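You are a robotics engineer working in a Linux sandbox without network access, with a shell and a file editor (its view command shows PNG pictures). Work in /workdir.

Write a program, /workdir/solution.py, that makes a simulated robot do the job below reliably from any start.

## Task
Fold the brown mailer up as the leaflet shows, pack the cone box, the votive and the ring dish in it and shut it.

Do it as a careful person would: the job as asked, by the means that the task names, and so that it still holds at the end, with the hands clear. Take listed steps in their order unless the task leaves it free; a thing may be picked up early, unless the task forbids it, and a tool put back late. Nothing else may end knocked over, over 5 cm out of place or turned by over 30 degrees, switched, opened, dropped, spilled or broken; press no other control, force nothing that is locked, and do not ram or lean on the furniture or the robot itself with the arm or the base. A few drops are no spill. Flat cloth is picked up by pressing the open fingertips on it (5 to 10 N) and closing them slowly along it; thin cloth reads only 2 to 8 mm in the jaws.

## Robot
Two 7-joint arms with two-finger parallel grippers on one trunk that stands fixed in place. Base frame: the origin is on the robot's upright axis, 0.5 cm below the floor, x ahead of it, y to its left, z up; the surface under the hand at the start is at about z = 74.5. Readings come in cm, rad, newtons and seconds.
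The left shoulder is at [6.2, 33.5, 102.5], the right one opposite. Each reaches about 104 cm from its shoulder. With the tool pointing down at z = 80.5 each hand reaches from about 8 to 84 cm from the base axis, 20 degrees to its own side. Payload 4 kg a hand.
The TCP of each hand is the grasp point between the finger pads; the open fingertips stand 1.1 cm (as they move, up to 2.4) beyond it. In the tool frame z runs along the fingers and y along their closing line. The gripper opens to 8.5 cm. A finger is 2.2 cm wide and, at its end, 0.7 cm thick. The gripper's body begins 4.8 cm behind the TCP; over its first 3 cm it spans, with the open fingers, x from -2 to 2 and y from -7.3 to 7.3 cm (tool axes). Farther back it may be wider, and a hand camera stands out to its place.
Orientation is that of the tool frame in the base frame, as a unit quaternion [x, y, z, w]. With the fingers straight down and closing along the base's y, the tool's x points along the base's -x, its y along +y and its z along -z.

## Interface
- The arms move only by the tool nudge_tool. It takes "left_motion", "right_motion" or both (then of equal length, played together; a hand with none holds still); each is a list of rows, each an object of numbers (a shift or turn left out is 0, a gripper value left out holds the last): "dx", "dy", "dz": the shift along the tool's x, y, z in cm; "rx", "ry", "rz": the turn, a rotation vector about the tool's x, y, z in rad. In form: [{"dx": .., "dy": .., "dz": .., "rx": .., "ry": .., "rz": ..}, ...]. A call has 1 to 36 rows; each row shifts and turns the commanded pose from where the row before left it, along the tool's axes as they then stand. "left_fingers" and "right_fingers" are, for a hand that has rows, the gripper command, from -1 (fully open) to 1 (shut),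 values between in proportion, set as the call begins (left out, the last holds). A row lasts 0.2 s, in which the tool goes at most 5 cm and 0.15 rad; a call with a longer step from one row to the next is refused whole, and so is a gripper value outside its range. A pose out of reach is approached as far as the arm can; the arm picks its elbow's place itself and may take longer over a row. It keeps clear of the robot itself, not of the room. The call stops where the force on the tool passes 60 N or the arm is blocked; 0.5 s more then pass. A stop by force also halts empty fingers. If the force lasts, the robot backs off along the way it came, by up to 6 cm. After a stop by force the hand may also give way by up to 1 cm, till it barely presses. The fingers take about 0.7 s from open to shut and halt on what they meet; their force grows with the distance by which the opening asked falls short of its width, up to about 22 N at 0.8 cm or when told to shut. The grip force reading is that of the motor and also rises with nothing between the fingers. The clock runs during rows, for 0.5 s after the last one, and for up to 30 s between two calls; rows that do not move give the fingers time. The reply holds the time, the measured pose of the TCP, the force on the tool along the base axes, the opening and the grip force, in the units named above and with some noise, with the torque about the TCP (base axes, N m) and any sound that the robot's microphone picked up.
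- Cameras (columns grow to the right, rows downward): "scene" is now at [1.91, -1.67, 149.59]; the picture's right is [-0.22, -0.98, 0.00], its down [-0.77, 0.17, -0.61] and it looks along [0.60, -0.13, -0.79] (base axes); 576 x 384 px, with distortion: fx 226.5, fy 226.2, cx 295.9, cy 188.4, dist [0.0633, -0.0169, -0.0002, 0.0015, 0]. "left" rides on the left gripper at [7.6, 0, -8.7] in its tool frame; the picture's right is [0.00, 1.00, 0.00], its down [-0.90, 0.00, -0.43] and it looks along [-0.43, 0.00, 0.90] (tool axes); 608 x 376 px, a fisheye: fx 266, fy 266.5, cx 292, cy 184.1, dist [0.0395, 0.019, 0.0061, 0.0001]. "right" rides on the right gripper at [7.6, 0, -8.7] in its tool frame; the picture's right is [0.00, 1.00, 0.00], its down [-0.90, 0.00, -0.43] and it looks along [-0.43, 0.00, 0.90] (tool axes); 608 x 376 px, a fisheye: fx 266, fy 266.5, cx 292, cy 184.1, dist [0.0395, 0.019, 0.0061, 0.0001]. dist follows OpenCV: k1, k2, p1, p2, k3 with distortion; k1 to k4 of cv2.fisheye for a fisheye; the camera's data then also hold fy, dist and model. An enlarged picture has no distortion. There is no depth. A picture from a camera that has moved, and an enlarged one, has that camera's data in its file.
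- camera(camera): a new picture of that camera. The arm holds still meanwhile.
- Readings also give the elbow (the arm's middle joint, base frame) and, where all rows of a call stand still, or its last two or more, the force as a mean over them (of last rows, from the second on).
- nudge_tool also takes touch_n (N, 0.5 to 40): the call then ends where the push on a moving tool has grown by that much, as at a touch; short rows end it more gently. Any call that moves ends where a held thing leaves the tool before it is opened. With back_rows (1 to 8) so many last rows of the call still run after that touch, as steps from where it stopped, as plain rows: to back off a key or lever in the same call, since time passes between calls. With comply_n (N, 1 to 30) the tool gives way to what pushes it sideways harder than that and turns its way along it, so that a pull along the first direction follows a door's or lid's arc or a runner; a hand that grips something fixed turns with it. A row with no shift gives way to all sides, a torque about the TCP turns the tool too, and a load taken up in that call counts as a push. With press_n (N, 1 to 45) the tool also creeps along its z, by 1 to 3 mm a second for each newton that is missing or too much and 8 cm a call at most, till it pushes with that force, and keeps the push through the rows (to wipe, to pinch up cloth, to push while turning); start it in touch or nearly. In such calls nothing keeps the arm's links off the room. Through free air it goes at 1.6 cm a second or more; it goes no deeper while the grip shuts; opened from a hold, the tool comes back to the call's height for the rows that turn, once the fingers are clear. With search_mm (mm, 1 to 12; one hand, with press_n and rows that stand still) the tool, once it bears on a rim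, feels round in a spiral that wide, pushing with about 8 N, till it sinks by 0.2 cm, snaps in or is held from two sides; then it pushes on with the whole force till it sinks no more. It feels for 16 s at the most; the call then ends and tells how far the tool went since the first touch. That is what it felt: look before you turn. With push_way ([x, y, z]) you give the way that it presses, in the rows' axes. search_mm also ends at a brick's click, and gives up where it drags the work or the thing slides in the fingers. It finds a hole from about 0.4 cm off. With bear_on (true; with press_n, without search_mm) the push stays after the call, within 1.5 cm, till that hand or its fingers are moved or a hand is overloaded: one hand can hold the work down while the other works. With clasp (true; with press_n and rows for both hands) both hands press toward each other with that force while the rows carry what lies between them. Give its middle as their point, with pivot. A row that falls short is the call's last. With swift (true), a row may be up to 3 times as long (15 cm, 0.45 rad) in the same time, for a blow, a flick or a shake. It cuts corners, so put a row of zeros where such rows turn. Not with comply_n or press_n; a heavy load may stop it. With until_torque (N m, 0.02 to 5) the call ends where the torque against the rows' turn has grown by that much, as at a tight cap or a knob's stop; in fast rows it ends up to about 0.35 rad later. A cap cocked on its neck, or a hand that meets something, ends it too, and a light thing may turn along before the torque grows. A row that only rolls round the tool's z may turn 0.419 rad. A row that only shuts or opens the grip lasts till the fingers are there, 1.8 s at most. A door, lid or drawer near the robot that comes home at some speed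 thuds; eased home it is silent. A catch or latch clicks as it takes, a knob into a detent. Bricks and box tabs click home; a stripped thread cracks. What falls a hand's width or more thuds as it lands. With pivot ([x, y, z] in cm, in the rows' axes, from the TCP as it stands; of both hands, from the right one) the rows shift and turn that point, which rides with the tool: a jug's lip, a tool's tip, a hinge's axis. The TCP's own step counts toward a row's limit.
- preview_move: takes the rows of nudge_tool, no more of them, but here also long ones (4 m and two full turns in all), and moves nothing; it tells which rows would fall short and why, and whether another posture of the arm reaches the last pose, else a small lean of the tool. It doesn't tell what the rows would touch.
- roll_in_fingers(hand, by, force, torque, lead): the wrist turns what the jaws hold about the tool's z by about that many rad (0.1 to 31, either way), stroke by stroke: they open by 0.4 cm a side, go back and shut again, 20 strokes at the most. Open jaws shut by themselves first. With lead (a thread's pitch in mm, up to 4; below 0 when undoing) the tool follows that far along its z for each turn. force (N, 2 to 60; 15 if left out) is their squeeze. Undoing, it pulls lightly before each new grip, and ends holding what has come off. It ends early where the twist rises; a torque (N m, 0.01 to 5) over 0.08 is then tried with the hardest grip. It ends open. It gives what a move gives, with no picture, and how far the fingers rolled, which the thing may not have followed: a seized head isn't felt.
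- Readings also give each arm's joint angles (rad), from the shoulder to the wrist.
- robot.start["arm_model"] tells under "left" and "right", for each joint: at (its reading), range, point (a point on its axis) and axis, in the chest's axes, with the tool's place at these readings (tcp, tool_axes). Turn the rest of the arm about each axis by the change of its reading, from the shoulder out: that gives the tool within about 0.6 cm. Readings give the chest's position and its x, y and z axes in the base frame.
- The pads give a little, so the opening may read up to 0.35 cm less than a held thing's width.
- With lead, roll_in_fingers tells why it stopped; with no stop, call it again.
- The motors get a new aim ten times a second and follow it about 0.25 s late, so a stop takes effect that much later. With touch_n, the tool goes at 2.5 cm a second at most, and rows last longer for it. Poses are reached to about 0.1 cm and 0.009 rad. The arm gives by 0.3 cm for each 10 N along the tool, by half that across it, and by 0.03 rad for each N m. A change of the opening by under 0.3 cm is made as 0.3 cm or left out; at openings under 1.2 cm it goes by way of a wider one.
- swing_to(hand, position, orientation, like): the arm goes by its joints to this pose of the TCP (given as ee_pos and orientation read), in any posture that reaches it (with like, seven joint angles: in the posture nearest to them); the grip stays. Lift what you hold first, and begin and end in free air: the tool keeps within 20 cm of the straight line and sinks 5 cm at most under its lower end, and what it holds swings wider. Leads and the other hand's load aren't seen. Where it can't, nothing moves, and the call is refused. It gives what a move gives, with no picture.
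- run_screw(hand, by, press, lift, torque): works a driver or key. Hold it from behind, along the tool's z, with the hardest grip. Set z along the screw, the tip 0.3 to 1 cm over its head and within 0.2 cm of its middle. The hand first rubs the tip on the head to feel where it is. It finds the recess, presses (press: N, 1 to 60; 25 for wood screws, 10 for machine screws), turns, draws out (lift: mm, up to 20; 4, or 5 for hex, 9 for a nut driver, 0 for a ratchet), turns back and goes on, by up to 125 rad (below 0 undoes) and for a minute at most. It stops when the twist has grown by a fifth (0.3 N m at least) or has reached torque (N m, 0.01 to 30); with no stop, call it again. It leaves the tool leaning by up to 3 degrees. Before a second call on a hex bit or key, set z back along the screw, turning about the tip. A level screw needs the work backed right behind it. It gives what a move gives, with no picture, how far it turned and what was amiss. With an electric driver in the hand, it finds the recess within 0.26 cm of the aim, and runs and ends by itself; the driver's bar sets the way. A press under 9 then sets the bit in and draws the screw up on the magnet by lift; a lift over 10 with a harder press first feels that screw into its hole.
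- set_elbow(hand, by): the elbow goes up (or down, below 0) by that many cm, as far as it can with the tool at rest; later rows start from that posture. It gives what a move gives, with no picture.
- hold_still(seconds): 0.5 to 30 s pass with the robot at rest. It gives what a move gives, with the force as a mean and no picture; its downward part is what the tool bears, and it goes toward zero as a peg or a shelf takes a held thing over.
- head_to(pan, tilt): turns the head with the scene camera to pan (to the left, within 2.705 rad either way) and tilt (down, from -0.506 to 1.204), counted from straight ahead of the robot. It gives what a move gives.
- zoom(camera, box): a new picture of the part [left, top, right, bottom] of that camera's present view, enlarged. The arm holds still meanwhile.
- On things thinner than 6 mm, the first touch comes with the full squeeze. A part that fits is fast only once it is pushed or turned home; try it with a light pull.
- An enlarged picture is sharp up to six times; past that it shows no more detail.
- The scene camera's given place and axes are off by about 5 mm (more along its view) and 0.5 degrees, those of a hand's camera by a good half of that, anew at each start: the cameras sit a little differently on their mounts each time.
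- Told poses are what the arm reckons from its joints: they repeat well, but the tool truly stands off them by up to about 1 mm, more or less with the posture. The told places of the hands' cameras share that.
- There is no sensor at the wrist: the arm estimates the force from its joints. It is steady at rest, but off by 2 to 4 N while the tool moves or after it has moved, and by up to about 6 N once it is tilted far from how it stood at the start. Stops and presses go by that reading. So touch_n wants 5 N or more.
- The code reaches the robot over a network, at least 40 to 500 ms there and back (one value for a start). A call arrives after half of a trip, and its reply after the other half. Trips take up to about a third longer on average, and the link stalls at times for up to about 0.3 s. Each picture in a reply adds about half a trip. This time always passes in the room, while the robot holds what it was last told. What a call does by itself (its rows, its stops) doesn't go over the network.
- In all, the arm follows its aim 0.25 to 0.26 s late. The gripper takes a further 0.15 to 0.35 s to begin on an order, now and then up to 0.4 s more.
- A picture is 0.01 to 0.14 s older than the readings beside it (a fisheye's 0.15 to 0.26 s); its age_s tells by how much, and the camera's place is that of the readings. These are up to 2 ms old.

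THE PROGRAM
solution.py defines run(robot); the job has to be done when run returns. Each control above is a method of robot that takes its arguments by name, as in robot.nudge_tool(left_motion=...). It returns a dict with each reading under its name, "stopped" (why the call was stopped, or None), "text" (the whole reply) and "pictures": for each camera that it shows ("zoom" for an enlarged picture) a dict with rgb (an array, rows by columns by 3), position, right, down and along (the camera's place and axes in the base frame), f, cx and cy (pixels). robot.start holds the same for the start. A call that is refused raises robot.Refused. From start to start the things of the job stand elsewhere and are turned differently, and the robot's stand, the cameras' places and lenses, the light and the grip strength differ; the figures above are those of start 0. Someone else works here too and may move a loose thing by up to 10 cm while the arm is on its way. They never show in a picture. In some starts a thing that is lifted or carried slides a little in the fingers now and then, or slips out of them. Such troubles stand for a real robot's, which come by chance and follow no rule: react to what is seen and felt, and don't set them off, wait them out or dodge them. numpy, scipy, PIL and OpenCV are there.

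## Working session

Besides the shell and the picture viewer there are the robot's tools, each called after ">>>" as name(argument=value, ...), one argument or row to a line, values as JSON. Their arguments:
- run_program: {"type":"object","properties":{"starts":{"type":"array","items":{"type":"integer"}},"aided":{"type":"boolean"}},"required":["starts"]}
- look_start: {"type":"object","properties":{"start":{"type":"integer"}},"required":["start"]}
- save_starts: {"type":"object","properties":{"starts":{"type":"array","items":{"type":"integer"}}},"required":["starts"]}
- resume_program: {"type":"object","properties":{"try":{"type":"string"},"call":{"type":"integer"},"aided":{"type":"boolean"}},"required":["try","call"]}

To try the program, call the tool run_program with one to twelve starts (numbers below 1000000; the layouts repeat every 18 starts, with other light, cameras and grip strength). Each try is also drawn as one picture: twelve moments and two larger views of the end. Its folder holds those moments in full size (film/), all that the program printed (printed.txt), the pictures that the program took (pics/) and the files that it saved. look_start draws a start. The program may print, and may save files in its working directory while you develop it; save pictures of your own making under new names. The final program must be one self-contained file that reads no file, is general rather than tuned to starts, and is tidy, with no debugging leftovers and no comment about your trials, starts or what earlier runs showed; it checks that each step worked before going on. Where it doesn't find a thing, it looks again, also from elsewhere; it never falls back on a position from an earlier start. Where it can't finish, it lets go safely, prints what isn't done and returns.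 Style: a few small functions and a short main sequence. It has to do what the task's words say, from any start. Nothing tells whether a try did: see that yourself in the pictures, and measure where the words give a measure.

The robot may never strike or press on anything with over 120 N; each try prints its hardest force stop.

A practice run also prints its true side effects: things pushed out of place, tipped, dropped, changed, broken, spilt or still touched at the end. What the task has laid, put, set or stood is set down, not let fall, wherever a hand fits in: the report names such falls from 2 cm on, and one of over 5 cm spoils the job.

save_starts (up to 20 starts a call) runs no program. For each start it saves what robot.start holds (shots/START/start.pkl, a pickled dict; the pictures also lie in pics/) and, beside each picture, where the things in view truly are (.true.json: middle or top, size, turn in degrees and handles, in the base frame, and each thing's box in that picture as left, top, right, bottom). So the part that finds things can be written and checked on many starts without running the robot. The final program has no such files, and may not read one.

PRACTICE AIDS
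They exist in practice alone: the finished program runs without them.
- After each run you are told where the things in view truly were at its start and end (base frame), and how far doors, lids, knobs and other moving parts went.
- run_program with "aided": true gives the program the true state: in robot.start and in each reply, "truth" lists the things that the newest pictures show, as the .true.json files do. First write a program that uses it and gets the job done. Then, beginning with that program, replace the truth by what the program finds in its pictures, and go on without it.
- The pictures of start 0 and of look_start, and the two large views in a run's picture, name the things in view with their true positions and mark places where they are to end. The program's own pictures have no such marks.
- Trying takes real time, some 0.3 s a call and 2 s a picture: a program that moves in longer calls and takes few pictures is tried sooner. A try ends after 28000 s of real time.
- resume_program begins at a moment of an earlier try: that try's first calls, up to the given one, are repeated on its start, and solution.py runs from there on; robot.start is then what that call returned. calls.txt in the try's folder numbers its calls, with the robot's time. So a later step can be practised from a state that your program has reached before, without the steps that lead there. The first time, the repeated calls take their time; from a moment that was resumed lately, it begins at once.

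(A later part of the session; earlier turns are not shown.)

>>> run_program(
  starts=[300,301,302,303,304,305,306,307,308,309,310,311],
  aided=false,
)

```text
start 300: the program ran to its end; ended at 1262 s after 572 calls; force stops 0; side effects: none; picture: runs/102_start300/film.png
truly, at the start (base frame, cm): brown mailer middle [56.0, 1.7, 74.5], turned -73.0 degrees; cone box middle [81.6, -19.0, 75.3], turned 134.0 degrees; brown mailer inside top [56.4, 1.8, 74.6], turned -73.0 degrees; votive middle [70.2, 28.9, 75.4], turned 32.0 degrees; ring dish middle [56.6, -31.7, 75.2], turned -4.0 degrees; brown mailer right front ear middle [50.8, -12.4, 74.5], turned to -0.0 degrees (shut 90.0, open 0.0); brown mailer right inner wall middle [61.5, -16.9, 74.5], turned to 0.0 degrees (shut 90.0, open 0.0); brown mailer right wall top middle [60.6, -13.7, 74.5], turned to 0.0 degrees (shut 90.0, open 0.0); brown mailer left front ear middle [43.9, 10.6, 74.5], turned to -0.0 degrees (shut 90.0, open 0.0); brown mailer right outer wall middle [59.6, -10.5, 74.5], turned to 0.0 degrees (shut 90.0, open 0.0); brown mailer left wall top middle [51.5, 17.0, 74.5], turned to 0.0 degrees (shut 90.0, open 0.0); brown mailer left outer wall middle [52.4, 13.8, 74.5], turned to 0.0 degrees (shut 90.0, open 0.0); brown mailer left inner wall middle [50.5, 20.2, 74.5], turned to 0.0 degrees (shut 90.0, open 0.0); drain pin middle [45.5, 30.9, 77.1], turned -76.0 degrees; drain pin middle [50.2, 32.1, 77.1], turned -76.0 degrees; brown mailer front wall middle [47.2, -0.9, 74.5], turned to 0.0 degrees (shut 90.0, open 0.0)
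truly, at the end (base frame, cm): brown mailer left wall top middle [52.1, 5.3, 80.6], turned to 90.8 degrees (shut 90.0, open 0.0); brown mailer left outer wall middle [52.1, 5.6, 77.6], turned to 89.6 degrees (shut 90.0, open 0.0); brown mailer left lid wing middle [52.2, 4.4, 78.1], turned to 91.3 degrees (shut 90.0, open 0.0); brown mailer left inner wall middle [52.1, 4.9, 77.6], turned to 88.5 degrees (shut 90.0, open 0.0); brown mailer lid middle [53.0, -4.0, 80.3], turned to 91.0 degrees (shut 90.0, open 0.0); brown mailer front wall middle [46.8, -4.6, 77.5], turned to 89.1 degrees (shut 90.0, open 0.0); brown mailer tuck flap middle [47.1, -4.6, 77.4], turned to 88.6 degrees (shut 90.0, open 0.0); brown mailer back wall middle [59.1, -3.4, 77.5], turned to 91.2 degrees (shut 90.0, open 0.0); brown mailer right wall top middle [53.9, -13.2, 80.6], turned to 85.5 degrees (shut 90.0, open 0.0); brown mailer right lid wing middle [53.8, -12.3, 78.1], turned to 93.2 degrees (shut 90.0, open 0.0); drain pin middle [45.5, 30.9, 77.1], turned -76.0 degrees; brown mailer right inner wall middle [53.9, -12.8, 77.6], turned to 93.8 degrees (shut 90.0, open 0.0); brown mailer right outer wall middle [54.0, -13.5, 77.6], turned to 89.6 degrees (shut 90.0, open 0.0); pin block middle [50.2, 32.1, 75.4], turned -76.0 degrees; planter core middle [38.6, 36.9, 76.5], turned 104.0 degrees; planter core middle [46.4, 38.9, 76.5], turned 104.0 degrees
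truly, parts that move: brown mailer right front ear turns from 90 (shut) to 0 (open) degrees: -0 at the start, -3.7 to 147 on the way, 89.5 at the end; brown mailer right inner wall turns from 90 (shut) to 0 (open) degrees: 0 at the start, 0 to 120.9 on the way, 93.8 at the end; brown mailer right wall top turns from 90 (shut) to 0 (open) degrees: 0 at the start, 0 to 91.2 on the way, 85.5 at the end; brown mailer left front ear turns from 90 (shut) to 0 (open) degrees: -0 at the start, -3.7 to 148.3 on the way, 89.5 at the end; brown mailer right outer wall turns from 90 (shut) to 0 (open) degrees: 0 at the start, 0 to 90.5 on the way, 89.6 at the end; brown mailer left wall top turns from 90 (shut) to 0 (open) degrees: 0 at the start, 0 to 92.3 on the way, 90.8 at the end; brown mailer left outer wall turns from 90 (shut) to 0 (open) degrees: 0 at the start, 0 to 90.4 on the way, 89.6 at the end; brown mailer left inner wall turns from 90 (shut) to 0 (open) degrees: 0 at the start, 0 to 111.4 on the way, 88.5 at the end
The mailer is folded, packed and shut.

start 301: the program ran to its end; ended at 1131 s after 558 calls; force stops 0; side effects: order ring was dropped, not set down; ring dish was let fall 8 cm into its place; picture: runs/102_start301/film.png
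truly, at the start (base frame, cm): brown mailer middle [55.6, 1.9, 74.2], turned -97.0 degrees; cone box middle [63.1, -28.3, 75.0], turned 76.0 degrees; brown mailer inside top [55.9, 1.9, 74.3], turned -97.0 degrees; votive middle [72.9, 19.2, 75.1], turned 92.0 degrees; ring dish middle [72.1, -23.5, 74.9], turned 87.0 degrees; brown mailer left front ear middle [48.1, 15.0, 74.2], turned to -0.0 degrees (shut 90.0, open 0.0); brown mailer left outer wall middle [57.2, 14.5, 74.2], turned to 0.0 degrees (shut 90.0, open 0.0); brown mailer left wall top middle [57.6, 17.8, 74.2], turned to 0.0 degrees (shut 90.0, open 0.0); brown mailer left inner wall middle [58.1, 21.1, 74.2], turned to 0.0 degrees (shut 90.0, open 0.0); brown mailer front wall middle [46.5, 3.1, 74.2], turned to 0.0 degrees (shut 90.0, open 0.0); brown mailer left back ear middle [66.1, 12.6, 74.2], turned to 0.0 degrees (shut 90.0, open 0.0); drain pin middle [46.3, 32.4, 76.8], turned -76.0 degrees; drain pin middle [51.0, 33.6, 76.8], turned -76.0 degrees; brown mailer right inner wall middle [53.0, -17.3, 74.2], turned to 0.0 degrees (shut 90.0, open 0.0); drain pin middle [55.6, 34.7, 76.8], turned -76.0 degrees; brown mailer right wall top middle [53.5, -14.0, 74.2], turned to 0.0 degrees (shut 90.0, open 0.0)
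truly, at the end (base frame, cm): brown mailer middle [53.4, -3.8, 74.2], turned -89.0 degrees; cone box middle [63.1, -28.3, 75.0], turned 76.0 degrees; brown mailer inside top [53.8, -3.8, 74.3], turned -89.0 degrees; votive middle [72.9, 19.2, 75.1], turned 92.0 degrees; ring dish middle [57.6, -27.9, 74.9], turned -156.0 degrees; brown mailer left lid wing middle [59.6, 7.1, 86.4], turned to 0.0 degrees (shut 90.0, open 0.0); brown mailer tuck flap middle [60.1, -3.6, 94.9], turned to -0.1 degrees (shut 90.0, open 0.0); brown mailer left wall top middle [53.2, 5.5, 80.3], turned to 86.5 degrees (shut 90.0, open 0.0); brown mailer lid middle [59.8, -3.7, 86.3], turned to -0.9 degrees (shut 90.0, open 0.0); brown mailer left outer wall middle [53.2, 5.8, 77.3], turned to 89.5 degrees (shut 90.0, open 0.0); brown mailer left inner wall middle [53.2, 5.1, 77.3], turned to 92.8 degrees (shut 90.0, open 0.0); brown mailer right lid wing middle [60.1, -14.4, 86.4], turned to -0.7 degrees (shut 90.0, open 0.0); drain pin middle [51.0, 33.6, 76.8], turned -76.0 degrees; drain pin middle [46.3, 32.4, 76.8], turned -76.0 degrees; brown mailer right wall top middle [53.6, -13.1, 80.3], turned to 84.0 degrees (shut 90.0, open 0.0); drain pin middle [55.6, 34.7, 76.8], turned -76.0 degrees
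truly, parts that move: brown mailer left front ear turns from 90 (shut) to 0 (open) degrees: -0 at the start, -3.9 to 147.9 on the way, 89.5 at the end; brown mailer left outer wall turns from 90 (shut) to 0 (open) degrees: 0 at the start, 0 to 90.5 on the way, 89.5 at the end; brown mailer left wall top turns from 90 (shut) to 0 (open) degrees: 0 at the start, 0 to 87.8 on the way, 86.5 at the end; brown mailer left inner wall turns from 90 (shut) to 0 (open) degrees: 0 at the start, 0 to 124.5 on the way, 92.8 at the end; brown mailer front wall turns from 90 (shut) to 0 (open) degrees: 0 at the start, 0 to 136.5 on the way, 89 at the end; brown mailer left back ear turns from 90 (shut) to 0 (open) degrees: 0 at the start, 0 to 156.5 on the way, 89.5 at the end; brown mailer right inner wall turns from 90 (shut) to 0 (open) degrees: 0 at the start, 0 to 120.7 on the way, 95.3 at the end; brown mailer right wall top turns from 90 (shut) to 0 (open) degrees: 0 at the start, 0 to 89.9 on the way, 84 at the end
Not done: packing the goods, shutting the lid (the ring dish is not in the box).

start 302: the program ran to its end; ended at 1413 s after 613 calls; force stops 0; side effects: none; picture: runs/102_start302/film.png
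truly, at the start (base frame, cm): brown mailer middle [51.0, -18.6, 73.2], turned -125.0 degrees; cone box middle [48.5, -44.4, 74.1], turned -47.0 degrees; brown mailer inside top [51.3, -18.8, 73.4], turned -125.0 degrees; votive middle [74.3, -0.1, 74.2], turned 149.0 degrees; ring dish middle [58.8, -47.3, 74.0], turned 133.0 degrees; brown mailer left front ear middle [50.6, -3.6, 73.2], turned to -0.0 degrees (shut 90.0, open 0.0); drain pin middle [54.7, 16.5, 75.9], turned -96.0 degrees; brown mailer front wall middle [43.5, -13.3, 73.2], turned to 0.0 degrees (shut 90.0, open 0.0); drain pin middle [59.4, 16.0, 75.9], turned -96.0 degrees; brown mailer left outer wall middle [58.3, -8.3, 73.2], turned to 0.0 degrees (shut 90.0, open 0.0); brown mailer left wall top middle [60.3, -5.5, 73.2], turned to 0.0 degrees (shut 90.0, open 0.0); brown mailer left inner wall middle [62.2, -2.8, 73.2], turned to 0.0 degrees (shut 90.0, open 0.0); pin block middle [59.4, 16.0, 74.2], turned -96.0 degrees; drain pin middle [64.2, 15.5, 75.9], turned -96.0 degrees; planter core middle [50.3, 24.5, 75.3], turned 84.0 degrees; planter core middle [58.2, 23.7, 75.3], turned 84.0 degrees
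truly, at the end (base frame, cm): brown mailer left wall top middle [52.7, 5.7, 79.3], turned to 84.8 degrees (shut 90.0, open 0.0); brown mailer left outer wall middle [52.7, 6.1, 76.3], turned to 89.6 degrees (shut 90.0, open 0.0); brown mailer left lid wing middle [52.8, 4.8, 76.8], turned to 92.6 degrees (shut 90.0, open 0.0); brown mailer left inner wall middle [52.7, 5.3, 76.4], turned to 94.5 degrees (shut 90.0, open 0.0); drain pin middle [54.7, 16.5, 75.9], turned -96.0 degrees; brown mailer lid middle [53.8, -3.5, 79.1], turned to 91.0 degrees (shut 90.0, open 0.0); drain pin middle [59.4, 16.0, 75.9], turned -96.0 degrees; brown mailer front wall middle [47.6, -4.2, 76.2], turned to 89.1 degrees (shut 90.0, open 0.0); brown mailer tuck flap middle [47.9, -4.2, 76.1], turned to 88.6 degrees (shut 90.0, open 0.0); pin block middle [59.4, 16.0, 74.2], turned -96.0 degrees; planter core middle [50.3, 24.5, 75.3], turned 84.0 degrees; brown mailer back wall middle [59.8, -2.8, 76.3], turned to 91.3 degrees (shut 90.0, open 0.0); drain pin middle [64.2, 15.5, 75.9], turned -96.0 degrees; planter core middle [58.2, 23.7, 75.3], turned 84.0 degrees; brown mailer right wall top middle [54.8, -12.7, 79.3], turned to 85.8 degrees (shut 90.0, open 0.0); brown mailer right lid wing middle [54.7, -11.8, 76.8], turned to 93.1 degrees (shut 90.0, open 0.0)
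truly, parts that move: brown mailer left front ear turns from 90 (shut) to 0 (open) degrees: -0 at the start, -2.2 to 148 on the way, 89.5 at the end; brown mailer front wall turns from 90 (shut) to 0 (open) degrees: 0 at the start, 0 to 135.5 on the way, 89.1 at the end; brown mailer left outer wall turns from 90 (shut) to 0 (open) degrees: 0 at the start, 0 to 90.5 on the way, 89.6 at the end; brown mailer left wall top turns from 90 (shut) to 0 (open) degrees: 0 at the start, -3 to 86.3 on the way, 84.8 at the end; brown mailer left inner wall turns from 90 (shut) to 0 (open) degrees: 0 at the start, 0 to 137.9 on the way, 94.5 at the end; brown mailer left back ear turns from 90 (shut) to 0 (open) degrees: 0 at the start, 0 to 158.1 on the way, 89.5 at the end; brown mailer right inner wall turns from 90 (shut) to 0 (open) degrees: 0 at the start, 0 to 121.5 on the way, 93.5 at the end; brown mailer right wall top turns from 90 (shut) to 0 (open) degrees: 0 at the start, -0.1 to 91.7 on the way, 85.8 at the end
The mailer is folded, packed and shut.

start 303: the program ran to its end; ended at 1379 s after 578 calls; force stops 0; side effects: none; picture: runs/102_start303/film.png
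truly, at the start (base frame, cm): brown mailer middle [51.7, -11.8, 74.6], turned -74.0 degrees; cone box middle [54.5, -42.1, 75.5], turned 21.0 degrees; brown mailer inside top [52.1, -11.6, 74.8], turned -74.0 degrees; votive middle [72.7, 12.3, 75.6], turned 80.0 degrees; ring dish middle [71.7, -36.3, 75.4], turned -153.0 degrees; drain pin middle [56.8, 21.0, 77.3], turned -91.0 degrees; drain pin middle [61.6, 20.9, 77.3], turned -91.0 degrees; brown mailer left inner wall middle [46.4, 6.9, 74.6], turned to 0.0 degrees (shut 90.0, open 0.0); brown mailer left wall top middle [47.3, 3.7, 74.6], turned to 0.0 degrees (shut 90.0, open 0.0); brown mailer left back ear middle [57.1, 2.3, 74.6], turned to 0.0 degrees (shut 90.0, open 0.0); pin block middle [61.6, 20.9, 75.6], turned -91.0 degrees; drain pin middle [66.3, 20.8, 77.3], turned -91.0 degrees; brown mailer left outer wall middle [48.2, 0.4, 74.6], turned to 0.0 degrees (shut 90.0, open 0.0); planter core middle [51.7, 28.6, 76.7], turned 89.0 degrees; planter core middle [59.7, 28.4, 76.7], turned 89.0 degrees; brown mailer left lid wing middle [66.4, 3.6, 74.6], turned to 0.0 degrees (shut 90.0, open 0.0)
truly, at the end (base frame, cm): brown mailer left wall top middle [53.3, 4.5, 80.7], turned to 84.5 degrees (shut 90.0, open 0.0); brown mailer left lid wing middle [53.4, 3.8, 78.2], turned to 89.0 degrees (shut 90.0, open 0.0); brown mailer left outer wall middle [53.2, 4.9, 77.7], turned to 89.6 degrees (shut 90.0, open 0.0); brown mailer left inner wall middle [53.3, 4.2, 77.8], turned to 94.8 degrees (shut 90.0, open 0.0); brown mailer lid middle [54.3, -4.7, 80.5], turned to 91.0 degrees (shut 90.0, open 0.0); brown mailer front wall middle [48.2, -5.4, 77.6], turned to 89.1 degrees (shut 90.0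, open 0.0); brown mailer tuck flap middle [48.5, -5.3, 77.5], turned to 88.6 degrees (shut 90.0, open 0.0); drain pin middle [56.8, 21.0, 77.3], turned -91.0 degrees; brown mailer back wall middle [60.4, -4.0, 77.7], turned to 91.3 degrees (shut 90.0, open 0.0); drain pin middle [61.6, 20.9, 77.3], turned -91.0 degrees; pin block middle [61.6, 20.9, 75.6], turned -91.0 degrees; planter core middle [51.7, 28.6, 76.7], turned 89.0 degrees; drain pin middle [66.3, 20.8, 77.3], turned -91.0 degrees; brown mailer right wall top middle [55.4, -13.9, 80.7], turned to 85.8 degrees (shut 90.0, open 0.0); brown mailer right lid wing middle [55.3, -13.0, 78.2], turned to 92.8 degrees (shut 90.0, open 0.0); brown mailer right inner wall middle [55.3, -13.5, 77.8], turned to 93.5 degrees (shut 90.0, open 0.0)
truly, parts that move: brown mailer left inner wall turns from 90 (shut) to 0 (open) degrees: 0 at the start, 0 to 137.5 on the way, 94.8 at the end; brown mailer left wall top turns from 90 (shut) to 0 (open) degrees: 0 at the start, -0.9 to 86 on the way, 84.5 at the end; brown mailer left back ear turns from 90 (shut) to 0 (open) degrees: 0 at the start, 0 to 156.1 on the way, 89.5 at the end; brown mailer left outer wall turns from 90 (shut) to 0 (open) degrees: 0 at the start, 0 to 90.5 on the way, 89.6 at the end; brown mailer left lid wing turns from 90 (shut) to 0 (open) degrees: 0 at the start, 0 to 150.8 on the way, 89 at the end; brown mailer left front ear turns from 90 (shut) to 0 (open) degrees: -0 at the start, -0 to 148.2 on the way, 89.5 at the end; brown mailer right inner wall turns from 90 (shut) to 0 (open) degrees: 0 at the start, 0 to 122 on the way, 93.5 at the end; brown mailer right wall top turns from 90 (shut) to 0 (open) degrees: 0 at the start, 0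 to 90.7 on the way, 85.8 at the end
The mailer is folded, packed and shut.

start 304: the program ran to its end; ended at 466 s after 186 calls; force stops 0; side effects: none; picture: runs/102_start304/film.png
truly, at the start (base frame, cm): brown mailer middle [38.3, -24.8, 73.6], turned -62.0 degrees; cone box middle [35.9, -49.8, 74.5], turned 48.0 degrees; brown mailer inside top [38.7, -24.6, 73.8], turned -62.0 degrees; votive middle [50.6, 2.6, 74.6], turned 135.0 degrees; ring dish middle [62.2, -43.0, 74.4], turned 171.0 degrees; brown mailer left back ear middle [40.7, -9.9, 73.6], turned to 0.0 degrees (shut 90.0, open 0.0); brown mailer left lid wing middle [49.5, -6.7, 73.6], turned to 0.0 degrees (shut 90.0, open 0.0); brown mailer right inner wall middle [47.4, -41.9, 73.6], turned to 0.0 degrees (shut 90.0, open 0.0); brown mailer right wall top middle [45.8, -38.9, 73.6], turned to 0.0 degrees (shut 90.0, open 0.0); brown mailer back wall middle [46.5, -20.4, 73.6], turned to -0.0 degrees (shut 90.0, open 0.0); brown mailer lid middle [54.4, -16.2, 73.6], turned to -0.0 degrees (shut 90.0, open 0.0); brown mailer right front ear middle [35.9, -39.6, 73.6], turned to -0.0 degrees (shut 90.0, open 0.0); brown mailer right outer wall middle [44.2, -35.9, 73.6], turned to 0.0 degrees (shut 90.0, open 0.0); brown mailer left outer wall middle [32.4, -13.6, 73.6], turned to 0.0 degrees (shut 90.0, open 0.0); brown mailer left wall top middle [30.8, -10.6, 73.6], turned to 0.0 degrees (shut 90.0, open 0.0); brown mailer left inner wall middle [29.3, -7.6, 73.6], turned to 0.0 degrees (shut 90.0, open 0.0)
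truly, at the end (base frame, cm): brown mailer middle [39.0, -24.6, 73.6], turned -63.0 degrees; cone box middle [35.9, -49.8, 74.5], turned 48.0 degrees; brown mailer inside top [39.3, -24.4, 73.8], turned -63.0 degrees; votive middle [50.6, 2.6, 74.6], turned 135.0 degrees; ring dish middle [62.2, -43.0, 74.4], turned 171.0 degrees; brown mailer front wall middle [33.0, -27.6, 76.6], turned to 79.3 degrees (shut 90.0, open 0.0); brown mailer right back ear middle [51.2, -28.7, 76.4], turned to 91.6 degrees (shut 90.0, open 0.0); brown mailer left front ear middle [31.2, -18.0, 77.0], turned to 86.2 degrees (shut 90.0, open 0.0); brown mailer left inner wall middle [31.8, -10.4, 80.8], turned to 23.4 degrees (shut 90.0, open 0.0); brown mailer left outer wall middle [33.6, -14.0, 75.6], turned to 41.1 degrees (shut 90.0, open 0.0); brown mailer left wall top middle [32.5, -11.7, 77.9], turned to 0.9 degrees (shut 90.0, open 0.0); brown mailer right outer wall middle [44.7, -35.9, 73.6], turned to 0.0 degrees (shut 90.0, open 0.0); brown mailer right wall top middle [46.2, -38.9, 73.6], turned to -0.0 degrees (shut 90.0, open 0.0); brown mailer right inner wall middle [47.7, -41.9, 73.6], turned to -0.0 degrees (shut 90.0, open 0.0); brown mailer right lid wing middle [60.2, -25.9, 73.6], turned to 0.0 degrees (shut 90.0, open 0.0); brown mailer right front ear middle [38.4, -38.3, 76.5], turned to -1.1 degrees (shut 90.0, open 0.0)
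truly, parts that move: brown mailer left back ear turns from 90 (shut) to 0 (open) degrees: 0 at the start, 0 to 155.4 on the way, 90.8 at the end; brown mailer left lid wing turns from 90 (shut) to 0 (open) degrees: 0 at the start, 0 to 0 on the way, 0 at the end; brown mailer right inner wall turns from 90 (shut) to 0 (open) degrees: 0 at the start, 0 to 0 on the way, -0 at the end; brown mailer right wall top turns from 90 (shut) to 0 (open) degrees: 0 at the start, 0 to 0 on the way, -0 at the end; brown mailer back wall turns from 90 (shut) to 0 (open) degrees: -0 at the start, -0 to -0 on the way, -0 at the end; brown mailer lid turns from 90 (shut) to 0 (open) degrees: -0 at the start, -0 to -0 on the way, -0 at the end; brown mailer right front ear turns from 90 (shut) to 0 (open) degrees: -0 at the start, -3.1 to -0 on the way, -1.1 at the end; brown mailer right outer wall turns from 90 (shut) to 0 (open) degrees: 0 at the start, 0 to 0.1 on the way, 0 at the end
Not done: folding the mailer, packing the goods, shutting the lid (the left hand missed the card).

start 305: the program ran to its end; ended at 1292 s after 566 calls; force stops 0; side effects: none; picture: runs/102_start305/film.png
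truly, at the start (base frame, cm): brown mailer middle [44.2, -16.2, 74.6], turned -119.0 degrees; cone box middle [46.7, -41.9, 75.5], turned -60.0 degrees; brown mailer inside top [44.6, -16.4, 74.8], turned -119.0 degrees; votive middle [71.4, 4.6, 75.6], turned 170.0 degrees; ring dish middle [62.5, -43.3, 75.4], turned 153.0 degrees; brown mailer left front ear middle [42.0, -1.3, 74.6], turned to -0.0 degrees (shut 90.0, open 0.0); brown mailer front wall middle [36.2, -11.8, 74.6], turned to 0.0 degrees (shut 90.0, open 0.0); brown mailer left outer wall middle [50.3, -5.1, 74.6], turned to 0.0 degrees (shut 90.0, open 0.0); brown mailer left wall top middle [51.9, -2.1, 74.6], turned to 0.0 degrees (shut 90.0, open 0.0); drain pin middle [49.1, 15.0, 77.3], turned -98.0 degrees; brown mailer left inner wall middle [53.5, 0.8, 74.6], turned to 0.0 degrees (shut 90.0, open 0.0); drain pin middle [53.8, 14.3, 77.3], turned -98.0 degrees; pin block middle [53.8, 14.3, 75.6], turned -98.0 degrees; planter core middle [45.0, 23.1, 76.7], turned 82.0 degrees; drain pin middle [58.6, 13.6, 77.3], turned -98.0 degrees; brown mailer left back ear middle [57.9, -10.1, 74.6], turned to 0.0 degrees (shut 90.0, open 0.0)
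truly, at the end (base frame, cm): brown mailer left wall top middle [53.5, 4.2, 80.7], turned to 90.5 degrees (shut 90.0, open 0.0); brown mailer left outer wall middle [53.4, 4.5, 77.7], turned to 89.6 degrees (shut 90.0, open 0.0); brown mailer left lid wing middle [53.6, 3.3, 78.2], turned to 92.7 degrees (shut 90.0, open 0.0); brown mailer left inner wall middle [53.5, 3.8, 77.7], turned to 88.8 degrees (shut 90.0, open 0.0); drain pin middle [49.1, 15.0, 77.3], turned -98.0 degrees; drain pin middle [53.9, 14.5, 77.3], turned -95.0 degrees; pin block middle [53.8, 14.4, 75.6], turned -98.0 degrees; drain pin middle [58.6, 13.7, 77.3], turned -98.0 degrees; brown mailer lid middle [54.5, -5.0, 80.5], turned to 91.0 degrees (shut 90.0, open 0.0); brown mailer front wall middle [48.3, -5.7, 77.6], turned to 89.1 degrees (shut 90.0, open 0.0); brown mailer tuck flap middle [48.6, -5.7, 77.5], turned to 88.6 degrees (shut 90.0, open 0.0); planter core middle [52.9, 22.0, 76.7], turned 82.0 degrees; brown mailer back wall middle [60.5, -4.3, 77.7], turned to 91.3 degrees (shut 90.0, open 0.0); planter core middle [45.0, 23.1, 76.7], turned 82.0 degrees; planter core middle [60.8, 20.9, 76.7], turned 82.0 degrees; thumb nut middle [68.3, 12.8, 75.4], turned 82.0 degrees
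truly, parts that move: brown mailer left front ear turns from 90 (shut) to 0 (open) degrees: -0 at the start, -2.7 to 148.1 on the way, 89.5 at the end; brown mailer front wall turns from 90 (shut) to 0 (open) degrees: 0 at the start, 0 to 135.8 on the way, 89.1 at the end; brown mailer left outer wall turns from 90 (shut) to 0 (open) degrees: 0 at the start, 0 to 90.4 on the way, 89.6 at the end; brown mailer left wall top turns from 90 (shut) to 0 (open) degrees: 0 at the start, 0 to 91.8 on the way, 90.5 at the end; brown mailer left inner wall turns from 90 (shut) to 0 (open) degrees: 0 at the start, 0 to 110.5 on the way, 88.8 at the end; brown mailer left back ear turns from 90 (shut) to 0 (open) degrees: 0 at the start, 0 to 157.1 on the way, 89.5 at the end; brown mailer right inner wall turns from 90 (shut) to 0 (open) degrees: 0 at the start, 0 to 120.6 on the way, 96.3 at the end; brown mailer right wall top turns from 90 (shut) to 0 (open) degrees: 0 at the start, 0 to 87.9 on the way, 83 at the end
The mailer is folded, packed and shut.

start 306: the program ran to its end; ended at 1303 s after 549 calls; force stops 0; side effects: none; picture: runs/102_start306/film.png
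truly, at the start (base frame, cm): brown mailer middle [46.7, -16.1, 74.8], turned -86.0 degrees; cone box middle [60.7, -36.4, 75.7], turned -120.0 degrees; brown mailer inside top [47.1, -16.1, 75.0], turned -86.0 degrees; votive middle [53.0, 10.9, 75.8], turned -176.0 degrees; ring dish middle [70.8, -34.3, 75.6], turned 152.0 degrees; brown mailer right inner wall middle [48.1, -35.4, 74.8], turned to 0.0 degrees (shut 90.0, open 0.0); brown mailer right wall top middle [47.9, -32.1, 74.8], turned to 0.0 degrees (shut 90.0, open 0.0); brown mailer right outer wall middle [47.6, -28.7, 74.8], turned to 0.0 degrees (shut 90.0, open 0.0); brown mailer left inner wall middle [45.2, 3.2, 74.8], turned to 0.0 degrees (shut 90.0, open 0.0); brown mailer right front ear middle [38.5, -28.7, 74.8], turned to -0.0 degrees (shut 90.0, open 0.0); brown mailer left front ear middle [36.7, -4.8, 74.8], turned to -0.0 degrees (shut 90.0, open 0.0); brown mailer left wall top middle [45.5, -0.1, 74.8], turned to 0.0 degrees (shut 90.0, open 0.0); drain pin middle [42.8, 18.7, 77.5], turned -89.0 degrees; brown mailer left outer wall middle [45.7, -3.5, 74.8], turned to 0.0 degrees (shut 90.0, open 0.0); brown mailer right back ear middle [56.6, -27.4, 74.8], turned to 0.0 degrees (shut 90.0, open 0.0); drain pin middle [47.5, 18.8, 77.5], turned -89.0 degrees
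truly, at the end (base frame, cm): brown mailer left wall top middle [52.2, 4.1, 81.0], turned to 89.4 degrees (shut 90.0, open 0.0); brown mailer left lid wing middle [52.3, 3.2, 78.5], turned to 91.1 degrees (shut 90.0, open 0.0); brown mailer left outer wall middle [52.2, 4.4, 77.9], turned to 89.5 degrees (shut 90.0, open 0.0); brown mailer left inner wall middle [52.2, 3.7, 78.0], turned to 89.9 degrees (shut 90.0, open 0.0); drain pin middle [47.5, 18.8, 77.5], turned -89.0 degrees; brown mailer lid middle [53.0, -5.2, 80.7], turned to 91.0 degrees (shut 90.0, open 0.0); drain pin middle [52.3, 18.9, 77.5], turned -89.0 degrees; drain pin middle [42.8, 18.7, 77.5], turned -89.0 degrees; pin block middle [47.5, 18.8, 75.8], turned -89.0 degrees; brown mailer front wall middle [46.8, -5.7, 77.9], turned to 89.1 degrees (shut 90.0, open 0.0); brown mailer tuck flap middle [47.1, -5.7, 77.8], turned to 88.6 degrees (shut 90.0, open 0.0); brown mailer back wall middle [59.1, -4.7, 77.9], turned to 91.3 degrees (shut 90.0, open 0.0); thumb nut middle [62.0, 19.6, 75.6], turned 91.0 degrees; planter core middle [45.4, 26.2, 76.9], turned 91.0 degrees; planter core middle [53.4, 26.4, 76.9], turned 91.0 degrees; brown mailer right wall top middle [53.8, -14.4, 81.0], turned to 88.5 degrees (shut 90.0, open 0.0)
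truly, parts that move: brown mailer right inner wall turns from 90 (shut) to 0 (open) degrees: 0 at the start, 0 to 119.3 on the way, 90.8 at the end; brown mailer right wall top turns from 90 (shut) to 0 (open) degrees: 0 at the start, 0 to 93.3 on the way, 88.5 at the end; brown mailer right outer wall turns from 90 (shut) to 0 (open) degrees: 0 at the start, -0.1 to 90.4 on the way, 89.6 at the end; brown mailer left inner wall turns from 90 (shut) to 0 (open) degrees: 0 at the start, 0 to 120.4 on the way, 89.9 at the end; brown mailer right front ear turns from 90 (shut) to 0 (open) degrees: -0 at the start, -4.6 to 148.3 on the way, 89.5 at the end; brown mailer left front ear turns from 90 (shut) to 0 (open) degrees: -0 at the start, -4.6 to 148.5 on the way, 89.5 at the end; brown mailer left wall top turns from 90 (shut) to 0 (open) degrees: 0 at the start, 0 to 90.8 on the way, 89.4 at the end; brown mailer left outer wall turns from 90 (shut) to 0 (open) degrees: 0 at the start, 0 to 90.4 on the way, 89.5 at the end
The mailer is folded, packed and shut.

start 307: the program ran to its end; ended at 226 s after 85 calls; force stops 0; side effects: none; picture: runs/102_start307/film.png
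truly, at the start (base frame, cm): brown mailer middle [36.2, -20.2, 73.7], turned -128.0 degrees; cone box middle [62.1, -47.1, 74.5], turned -87.0 degrees; brown mailer inside top [36.5, -20.5, 73.8], turned -128.0 degrees; votive middle [62.3, -8.5, 74.6], turned -137.0 degrees; ring dish middle [40.0, -49.4, 74.4], turned 12.0 degrees; brown mailer left front ear middle [36.3, -5.2, 73.7], turned to -0.0 degrees (shut 90.0, open 0.0); brown mailer left outer wall middle [43.9, -10.2, 73.7], turned to 0.0 degrees (shut 90.0, open 0.0); brown mailer left wall top middle [46.0, -7.5, 73.7], turned to 0.0 degrees (shut 90.0, open 0.0); brown mailer left inner wall middle [48.0, -4.9, 73.7], turned to 0.0 degrees (shut 90.0, open 0.0); brown mailer right inner wall middle [24.3, -35.5, 73.7], turned to 0.0 degrees (shut 90.0, open 0.0); brown mailer right back ear middle [36.0, -35.3, 73.7], turned to 0.0 degrees (shut 90.0, open 0.0); drain pin middle [44.1, 13.1, 76.3], turned -99.0 degrees; brown mailer right wall top middle [26.4, -32.9, 73.7], turned to 0.0 degrees (shut 90.0, open 0.0); brown mailer front wall middle [28.9, -14.6, 73.7], turned to 0.0 degrees (shut 90.0, open 0.0); drain pin middle [48.9, 12.4, 76.3], turned -99.0 degrees; brown mailer right outer wall middle [28.4, -30.2, 73.7], turned to 0.0 degrees (shut 90.0, open 0.0)
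truly, at the end (base frame, cm): brown mailer middle [36.1, -20.2, 73.7], turned -128.0 degrees; cone box middle [62.1, -47.1, 74.5], turned -87.0 degrees; brown mailer inside top [36.5, -20.4, 73.8], turned -128.0 degrees; votive middle [62.3, -8.5, 74.6], turned -137.0 degrees; ring dish middle [40.0, -49.4, 74.4], turned 12.0 degrees; brown mailer left front ear middle [38.8, -10.4, 77.0], turned to 87.4 degrees (shut 90.0, open 0.0); brown mailer front wall middle [30.9, -16.1, 76.6], turned to 80.1 degrees (shut 90.0, open 0.0); brown mailer back wall middle [43.4, -25.8, 73.7], turned to -0.0 degrees (shut 90.0, open 0.0); brown mailer left back ear middle [50.7, -16.3, 73.7], turned to 0.0 degrees (shut 90.0, open 0.0); brown mailer left outer wall middle [43.9, -10.2, 73.7], turned to 0.0 degrees (shut 90.0, open 0.0); brown mailer lid middle [50.6, -31.4, 73.7], turned to 0.0 degrees (shut 90.0, open 0.0); brown mailer right back ear middle [36.0, -35.2, 73.7], turned to 0.0 degrees (shut 90.0, open 0.0); brown mailer left wall top middle [46.0, -7.5, 73.7], turned to 0.0 degrees (shut 90.0, open 0.0); brown mailer right outer wall middle [28.4, -30.2, 73.7], turned to 0.0 degrees (shut 90.0, open 0.0); brown mailer right front ear middle [23.5, -25.6, 76.5], turned to -1.0 degrees (shut 90.0, open 0.0); brown mailer left lid wing middle [57.2, -23.0, 73.7], turned to 0.0 degrees (shut 90.0, open 0.0)
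truly, parts that move: brown mailer left front ear turns from 90 (shut) to 0 (open) degrees: -0 at the start, -5 to 149.2 on the way, 87.4 at the end; brown mailer left outer wall turns from 90 (shut) to 0 (open) degrees: 0 at the start, 0 to 0.1 on the way, 0 at the end; brown mailer left wall top turns from 90 (shut) to 0 (open) degrees: 0 at the start, 0 to 0 on the way, 0 at the end; brown mailer left inner wall turns from 90 (shut) to 0 (open) degrees: 0 at the start, 0 to 0 on the way, -0 at the end; brown mailer right inner wall turns from 90 (shut) to 0 (open) degrees: 0 at the start, 0 to 0 on the way, -0 at the end; brown mailer right back ear turns from 90 (shut) to 0 (open) degrees: 0 at the start, 0 to 0 on the way, 0 at the end; brown mailer right wall top turns from 90 (shut) to 0 (open) degrees: 0 at the start, 0 to 0 on the way, -0 at the end; brown mailer front wall turns from 90 (shut) to 0 (open) degrees: 0 at the start, 0 to 137.2 on the way, 80.1 at the end
Not done: folding the mailer, packing the goods, shutting the lid (the left arm has no room for its next move).

start 308: the program ran to its end; ended at 1308 s after 529 calls; force stops 3, the hardest at 63 N; side effects: none; picture: runs/102_start308/film.png
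truly, at the start (base frame, cm): brown mailer middle [39.8, -21.0, 73.8], turned -97.0 degrees; cone box middle [55.8, -46.1, 74.6], turned 127.0 degrees; brown mailer inside top [40.2, -21.1, 73.9], turned -97.0 degrees; votive middle [68.1, 9.2, 74.7], turned 174.0 degrees; ring dish middle [70.2, -41.7, 74.5], turned -87.0 degrees; brown mailer left inner wall middle [42.0, -1.8, 73.8], turned to 0.0 degrees (shut 90.0, open 0.0); brown mailer left wall top middle [41.7, -5.1, 73.8], turned to 0.0 degrees (shut 90.0, open 0.0); brown mailer left outer wall middle [41.3, -8.5, 73.8], turned to 0.0 degrees (shut 90.0, open 0.0); brown mailer left front ear middle [32.2, -8.1, 73.8], turned to -0.0 degrees (shut 90.0, open 0.0); drain pin middle [43.6, 15.3, 76.4], turned -88.0 degrees; drain pin middle [48.4, 15.5, 76.4], turned -88.0 degrees; brown mailer left back ear middle [50.2, -10.2, 73.8], turned to 0.0 degrees (shut 90.0, open 0.0); pin block middle [48.4, 15.5, 74.7], turned -88.0 degrees; drain pin middle [53.2, 15.6, 76.4], turned -88.0 degrees; planter core middle [38.1, 22.6, 75.8], turned 92.0 degrees; brown mailer front wall middle [30.7, -20.0, 73.8], turned to 0.0 degrees (shut 90.0, open 0.0)
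truly, at the end (base frame, cm): brown mailer middle [55.0, -5.2, 73.8], turned -86.0 degrees; cone box middle [55.8, -46.1, 74.6], turned 127.0 degrees; brown mailer inside top [55.4, -5.2, 73.9], turned -86.0 degrees; votive middle [68.1, 9.2, 74.7], turned 174.0 degrees; ring dish middle [70.2, -41.7, 74.5], turned -87.0 degrees; brown mailer tuck flap middle [62.3, -4.7, 94.5], turned to 0.0 degrees (shut 90.0, open 0.0); brown mailer left lid wing middle [61.0, 6.0, 86.0], turned to 0.0 degrees (shut 90.0, open 0.0); brown mailer right lid wing middle [62.7, -15.4, 86.0], turned to -0.9 degrees (shut 90.0, open 0.0); brown mailer lid middle [61.8, -4.7, 85.8], turned to -0.4 degrees (shut 90.0, open 0.0); brown mailer right wall top middle [55.7, -14.5, 79.9], turned to 79.1 degrees (shut 90.0, open 0.0); brown mailer right inner wall middle [55.7, -14.1, 77.0], turned to 100.1 degrees (shut 90.0, open 0.0); brown mailer left front ear middle [50.9, 3.9, 76.6], turned to 86.9 degrees (shut 90.0, open 0.0); brown mailer right outer wall middle [55.7, -14.8, 76.8], turned to 89.6 degrees (shut 90.0, open 0.0); brown mailer left back ear middle [57.8, 4.2, 76.8], turned to 91.8 degrees (shut 90.0, open 0.0); brown mailer left inner wall middle [53.6, 13.0, 77.7], turned to 25.2 degrees (shut 90.0, open 0.0); brown mailer right back ear middle [59.3, -14.2, 76.8], turned to 89.5 degrees (shut 90.0, open 0.0)
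truly, parts that move: brown mailer left inner wall turns from 90 (shut) to 0 (open) degrees: 0 at the start, 0 to 49.2 on the way, 25.2 at the end; brown mailer left wall top turns from 90 (shut) to 0 (open) degrees: 0 at the start, -0.7 to 11.2 on the way, 1.2 at the end; brown mailer left outer wall turns from 90 (shut) to 0 (open) degrees: 0 at the start, 0 to 85.8 on the way, 15.8 at the end; brown mailer left front ear turns from 90 (shut) to 0 (open) degrees: -0 at the start, -2.7 to 148.5 on the way, 86.9 at the end; brown mailer left back ear turns from 90 (shut) to 0 (open) degrees: 0 at the start, 0 to 156.1 on the way, 91.8 at the end; brown mailer front wall turns from 90 (shut) to 0 (open) degrees: 0 at the start, 0 to 135.8 on the way, 91 at the end; brown mailer right inner wall turns from 90 (shut) to 0 (open) degrees: 0 at the start, 0 to 120.7 on the way, 100.1 at the end; brown mailer right wall top turns from 90 (shut) to 0 (open) degrees: 0 at the start, -0.2 to 86.1 on the way, 79.1 at the end
Not done: folding the mailer, packing the goods, shutting the lid (the left side's tabs did not click home).

start 309: the program ran to its end; ended at 1343 s after 561 calls; force stops 0; side effects: none; picture: runs/102_start309/film.png
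truly, at the start (base frame, cm): brown mailer middle [47.5, -6.5, 74.8], turned -77.0 degrees; cone box middle [65.1, -30.7, 75.6], turned -91.0 degrees; brown mailer inside top [47.9, -6.4, 74.9], turned -77.0 degrees; votive middle [73.3, 18.2, 75.7], turned 12.0 degrees; ring dish middle [73.1, -26.3, 75.5], turned 15.0 degrees; brown mailer left back ear middle [53.8, 7.2, 74.8], turned to 0.0 degrees (shut 90.0, open 0.0); brown mailer left outer wall middle [44.8, 5.9, 74.8], turned to 0.0 degrees (shut 90.0, open 0.0); brown mailer left lid wing middle [63.1, 8.0, 74.8], turned to 0.0 degrees (shut 90.0, open 0.0); brown mailer left wall top middle [44.0, 9.2, 74.8], turned to 0.0 degrees (shut 90.0, open 0.0); brown mailer left inner wall middle [43.3, 12.4, 74.8], turned to 0.0 degrees (shut 90.0, open 0.0); brown mailer back wall middle [56.5, -4.5, 74.8], turned to -0.0 degrees (shut 90.0, open 0.0); drain pin middle [53.0, 26.3, 77.4], turned -85.0 degrees; drain pin middle [48.3, 25.8, 77.4], turned -85.0 degrees; brown mailer lid middle [65.3, -2.5, 74.8], turned to -0.0 degrees (shut 90.0, open 0.0); drain pin middle [43.5, 25.4, 77.4], turned -85.0 degrees; pin block middle [48.3, 25.8, 75.7], turned -85.0 degrees
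truly, at the end (base frame, cm): brown mailer left wall top middle [52.4, 5.0, 80.9], turned to 90.3 degrees (shut 90.0, open 0.0); brown mailer left lid wing middle [52.5, 4.2, 78.4], turned to 90.8 degrees (shut 90.0, open 0.0); brown mailer left outer wall middle [52.4, 5.4, 77.8], turned to 89.5 degrees (shut 90.0, open 0.0); brown mailer left inner wall middle [52.4, 4.6, 77.9], turned to 89.0 degrees (shut 90.0, open 0.0); brown mailer lid middle [53.3, -4.2, 80.6], turned to 91.0 degrees (shut 90.0, open 0.0); brown mailer front wall middle [47.1, -4.8, 77.8], turned to 89.1 degrees (shut 90.0, open 0.0); brown mailer tuck flap middle [47.4, -4.7, 77.7], turned to 88.6 degrees (shut 90.0, open 0.0); brown mailer back wall middle [59.3, -3.7, 77.8], turned to 91.3 degrees (shut 90.0, open 0.0); drain pin middle [48.3, 25.8, 77.4], turned -85.0 degrees; drain pin middle [43.5, 25.4, 77.4], turned -85.0 degrees; drain pin middle [53.0, 26.3, 77.4], turned -85.0 degrees; pin block middle [48.3, 25.8, 75.7], turned -85.0 degrees; brown mailer right wall top middle [54.1, -13.4, 80.9], turned to 86.4 degrees (shut 90.0, open 0.0); brown mailer right lid wing middle [54.0, -12.4, 78.4], turned to 94.8 degrees (shut 90.0, open 0.0); brown mailer right inner wall middle [54.0, -13.1, 77.9], turned to 92.9 degrees (shut 90.0, open 0.0); brown mailer right outer wall middle [54.1, -13.8, 77.8], turned to 89.6 degrees (shut 90.0, open 0.0)
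truly, parts that move: brown mailer left back ear turns from 90 (shut) to 0 (open) degrees: 0 at the start, 0 to 155.9 on the way, 89.5 at the end; brown mailer left outer wall turns from 90 (shut) to 0 (open) degrees: 0 at the start, 0 to 90.4 on the way, 89.5 at the end; brown mailer left lid wing turns from 90 (shut) to 0 (open) degrees: 0 at the start, 0 to 154.5 on the way, 90.8 at the end; brown mailer left wall top turns from 90 (shut) to 0 (open) degrees: 0 at the start, -0.1 to 91.6 on the way, 90.3 at the end; brown mailer left inner wall turns from 90 (shut) to 0 (open) degrees: 0 at the start, 0 to 113.3 on the way, 89 at the end; brown mailer back wall turns from 90 (shut) to 0 (open) degrees: -0 at the start, -0 to 92.2 on the way, 91.3 at the end; brown mailer lid turns from 90 (shut) to 0 (open) degrees: -0 at the start, -3.2 to 91 on the way, 91 at the end; brown mailer left front ear turns from 90 (shut) to 0 (open) degrees: -0 at the start, -3.7 to 148.2 on the way, 89.5 at the end
The mailer is folded, packed and shut.

start 310: the program ran to its end; ended at 1437 s after 623 calls; force stops 0; side effects: none; picture: runs/102_start310/film.png
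truly, at the start (base frame, cm): brown mailer middle [45.5, -16.1, 74.9], turned -107.0 degrees; cone box middle [51.3, -48.5, 75.7], turned -43.0 degrees; brown mailer inside top [45.9, -16.2, 75.0], turned -107.0 degrees; votive middle [70.4, -2.8, 75.8], turned -164.0 degrees; ring dish middle [64.6, -42.7, 75.6], turned 109.0 degrees; brown mailer right inner wall middle [39.8, -34.6, 74.9], turned to 0.0 degrees (shut 90.0, open 0.0); brown mailer right wall top middle [40.8, -31.4, 74.9], turned to 0.0 degrees (shut 90.0, open 0.0); brown mailer right back ear middle [50.7, -30.2, 74.9], turned to 0.0 degrees (shut 90.0, open 0.0); drain pin middle [54.0, 10.3, 77.5], turned -101.0 degrees; drain pin middle [58.7, 9.4, 77.5], turned -101.0 degrees; brown mailer right outer wall middle [41.8, -28.2, 74.9], turned to 0.0 degrees (shut 90.0, open 0.0); drain pin middle [49.3, 11.2, 77.5], turned -101.0 degrees; pin block middle [54.0, 10.3, 75.8], turned -101.0 degrees; brown mailer left inner wall middle [51.3, 2.4, 74.9], turned to 0.0 degrees (shut 90.0, open 0.0); brown mailer left wall top middle [50.3, -0.8, 74.9], turned to 0.0 degrees (shut 90.0, open 0.0); brown mailer left outer wall middle [49.3, -4.0, 74.9], turned to 0.0 degrees (shut 90.0, open 0.0)
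truly, at the end (base frame, cm): brown mailer right wall top middle [54.8, -18.7, 81.0], turned to 86.8 degrees (shut 90.0, open 0.0); brown mailer right outer wall middle [54.8, -19.0, 78.0], turned to 89.6 degrees (shut 90.0, open 0.0); brown mailer right lid wing middle [54.7, -17.8, 78.5], turned to 92.6 degrees (shut 90.0, open 0.0); brown mailer right inner wall middle [54.7, -18.3, 78.0], turned to 92.5 degrees (shut 90.0, open 0.0); brown mailer lid middle [53.9, -9.5, 80.8], turned to 90.9 degrees (shut 90.0, open 0.0); brown mailer front wall middle [47.7, -10.1, 77.9], turned to 89.1 degrees (shut 90.0, open 0.0); brown mailer tuck flap middle [48.0, -10.0, 77.8], turned to 88.6 degrees (shut 90.0, open 0.0); brown mailer back wall middle [59.9, -8.9, 78.0], turned to 91.3 degrees (shut 90.0, open 0.0); drain pin middle [54.0, 10.5, 77.5], turned -103.0 degrees; drain pin middle [49.3, 11.6, 77.5], turned -103.0 degrees; brown mailer left wall top middle [53.0, -0.3, 81.0], turned to 92.3 degrees (shut 90.0, open 0.0); drain pin middle [58.7, 9.4, 77.5], turned -103.0 degrees; planter core middle [53.4, 18.0, 76.9], turned 79.0 degrees; brown mailer left lid wing middle [53.1, -1.2, 78.5], turned to 92.5 degrees (shut 90.0, open 0.0); pin block middle [54.0, 10.5, 75.8], turned -103.0 degrees; brown mailer left inner wall middle [53.0, -0.6, 78.0], turned to 87.1 degrees (shut 90.0, open 0.0)
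truly, parts that move: brown mailer right inner wall turns from 90 (shut) to 0 (open) degrees: 0 at the start, 0 to 120.1 on the way, 92.5 at the end; brown mailer right wall top turns from 90 (shut) to 0 (open) degrees: 0 at the start, 0 to 92.3 on the way, 86.8 at the end; brown mailer right back ear turns from 90 (shut) to 0 (open) degrees: 0 at the start, 0 to 156 on the way, 89.5 at the end; brown mailer right outer wall turns from 90 (shut) to 0 (open) degrees: 0 at the start, 0 to 90.4 on the way, 89.6 at the end; brown mailer left inner wall turns from 90 (shut) to 0 (open) degrees: 0 at the start, 0 to 110.1 on the way, 87.1 at the end; brown mailer left wall top turns from 90 (shut) to 0 (open) degrees: 0 at the start, 0 to 98.4 on the way, 92.3 at the end; brown mailer left outer wall turns from 90 (shut) to 0 (open) degrees: 0 at the start, 0 to 90.4 on the way, 89.6 at the end; brown mailer left back ear turns from 90 (shut) to 0 (open) degrees: 0 at the start, 0 to 156.2 on the way, 89.5 at the end
The mailer is folded, packed and shut.

start 311: the program ran to its end; ended at 1353 s after 603 calls; force stops 0; side effects: none; picture: runs/102_start311/film.png
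truly, at the start (base frame, cm): brown mailer middle [45.1, -9.6, 73.3], turned -103.0 degrees; cone box middle [41.7, -38.2, 74.2], turned -147.0 degrees; brown mailer inside top [45.5, -9.7, 73.5], turned -103.0 degrees; votive middle [73.7, 4.0, 74.3], turned 145.0 degrees; ring dish middle [71.6, -35.9, 74.1], turned 98.0 degrees; brown mailer right back ear middle [51.3, -23.3, 73.3], turned to 0.0 degrees (shut 90.0, open 0.0); brown mailer right inner wall middle [40.8, -28.5, 73.3], turned to 0.0 degrees (shut 90.0, open 0.0); brown mailer right lid wing middle [60.6, -24.1, 73.3], turned to 0.0 degrees (shut 90.0, open 0.0); brown mailer right wall top middle [41.5, -25.2, 73.3], turned to 0.0 degrees (shut 90.0, open 0.0); drain pin middle [46.0, 20.8, 76.0], turned -90.0 degrees; drain pin middle [50.8, 20.8, 76.0], turned -90.0 degrees; brown mailer left inner wall middle [49.4, 9.3, 73.3], turned to 0.0 degrees (shut 90.0, open 0.0); brown mailer left wall top middle [48.6, 6.1, 73.3], turned to 0.0 degrees (shut 90.0, open 0.0); brown mailer right outer wall middle [42.3, -21.9, 73.3], turned to 0.0 degrees (shut 90.0, open 0.0); brown mailer left outer wall middle [47.9, 2.7, 73.3], turned to 0.0 degrees (shut 90.0, open 0.0); brown mailer left front ear middle [38.9, 4.1, 73.3], turned to -0.0 degrees (shut 90.0, open 0.0)
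truly, at the end (base frame, cm): brown mailer left wall top middle [52.6, 5.5, 79.4], turned to 92.7 degrees (shut 90.0, open 0.0); brown mailer left outer wall middle [52.6, 5.8, 76.4], turned to 89.6 degrees (shut 90.0, open 0.0); brown mailer left lid wing middle [52.7, 4.5, 77.0], turned to 93.5 degrees (shut 90.0, open 0.0); brown mailer left inner wall middle [52.6, 5.1, 76.4], turned to 86.6 degrees (shut 90.0, open 0.0); brown mailer lid middle [53.7, -3.7, 79.2], turned to 91.0 degrees (shut 90.0, open 0.0); drain pin middle [50.8, 20.8, 76.0], turned -90.0 degrees; drain pin middle [46.0, 20.8, 76.0], turned -90.0 degrees; pin block middle [50.8, 20.8, 74.3], turned -90.0 degrees; drain pin middle [55.6, 20.8, 76.0], turned -90.0 degrees; brown mailer front wall middle [47.6, -4.5, 76.4], turned to 89.1 degrees (shut 90.0, open 0.0); brown mailer tuck flap middle [47.9, -4.4, 76.3], turned to 88.6 degrees (shut 90.0, open 0.0); brown mailer back wall middle [59.7, -3.0, 76.4], turned to 91.2 degrees (shut 90.0, open 0.0); planter core middle [48.8, 28.3, 75.4], turned 90.0 degrees; brown mailer right wall top middle [54.8, -12.9, 79.5], turned to 89.2 degrees (shut 90.0, open 0.0); planter core middle [56.8, 28.3, 75.4], turned 90.0 degrees; planter core middle [40.8, 28.3, 75.4], turned 90.0 degrees
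truly, parts that move: brown mailer right back ear turns from 90 (shut) to 0 (open) degrees: 0 at the start, 0 to 155.8 on the way, 89.5 at the end; brown mailer right inner wall turns from 90 (shut) to 0 (open) degrees: 0 at the start, 0 to 118 on the way, 90.1 at the end; brown mailer right lid wing turns from 90 (shut) to 0 (open) degrees: 0 at the start, -0.8 to 158.4 on the way, 93 at the end; brown mailer right wall top turns from 90 (shut) to 0 (open) degrees: 0 at the start, -0.1 to 93.5 on the way, 89.2 at the end; brown mailer left inner wall turns from 90 (shut) to 0 (open) degrees: 0 at the start, 0 to 107.6 on the way, 86.6 at the end; brown mailer left wall top turns from 90 (shut) to 0 (open) degrees: 0 at the start, 0 to 94 on the way, 92.7 at the end; brown mailer right outer wall turns from 90 (shut) to 0 (open) degrees: 0 at the start, 0 to 90.4 on the way, 89.5 at the end; brown mailer left outer wall turns from 90 (shut) to 0 (open) degrees: 0 at the start, 0 to 90.4 on the way, 89.6 at the end
The mailer is folded, packed and shut.
```

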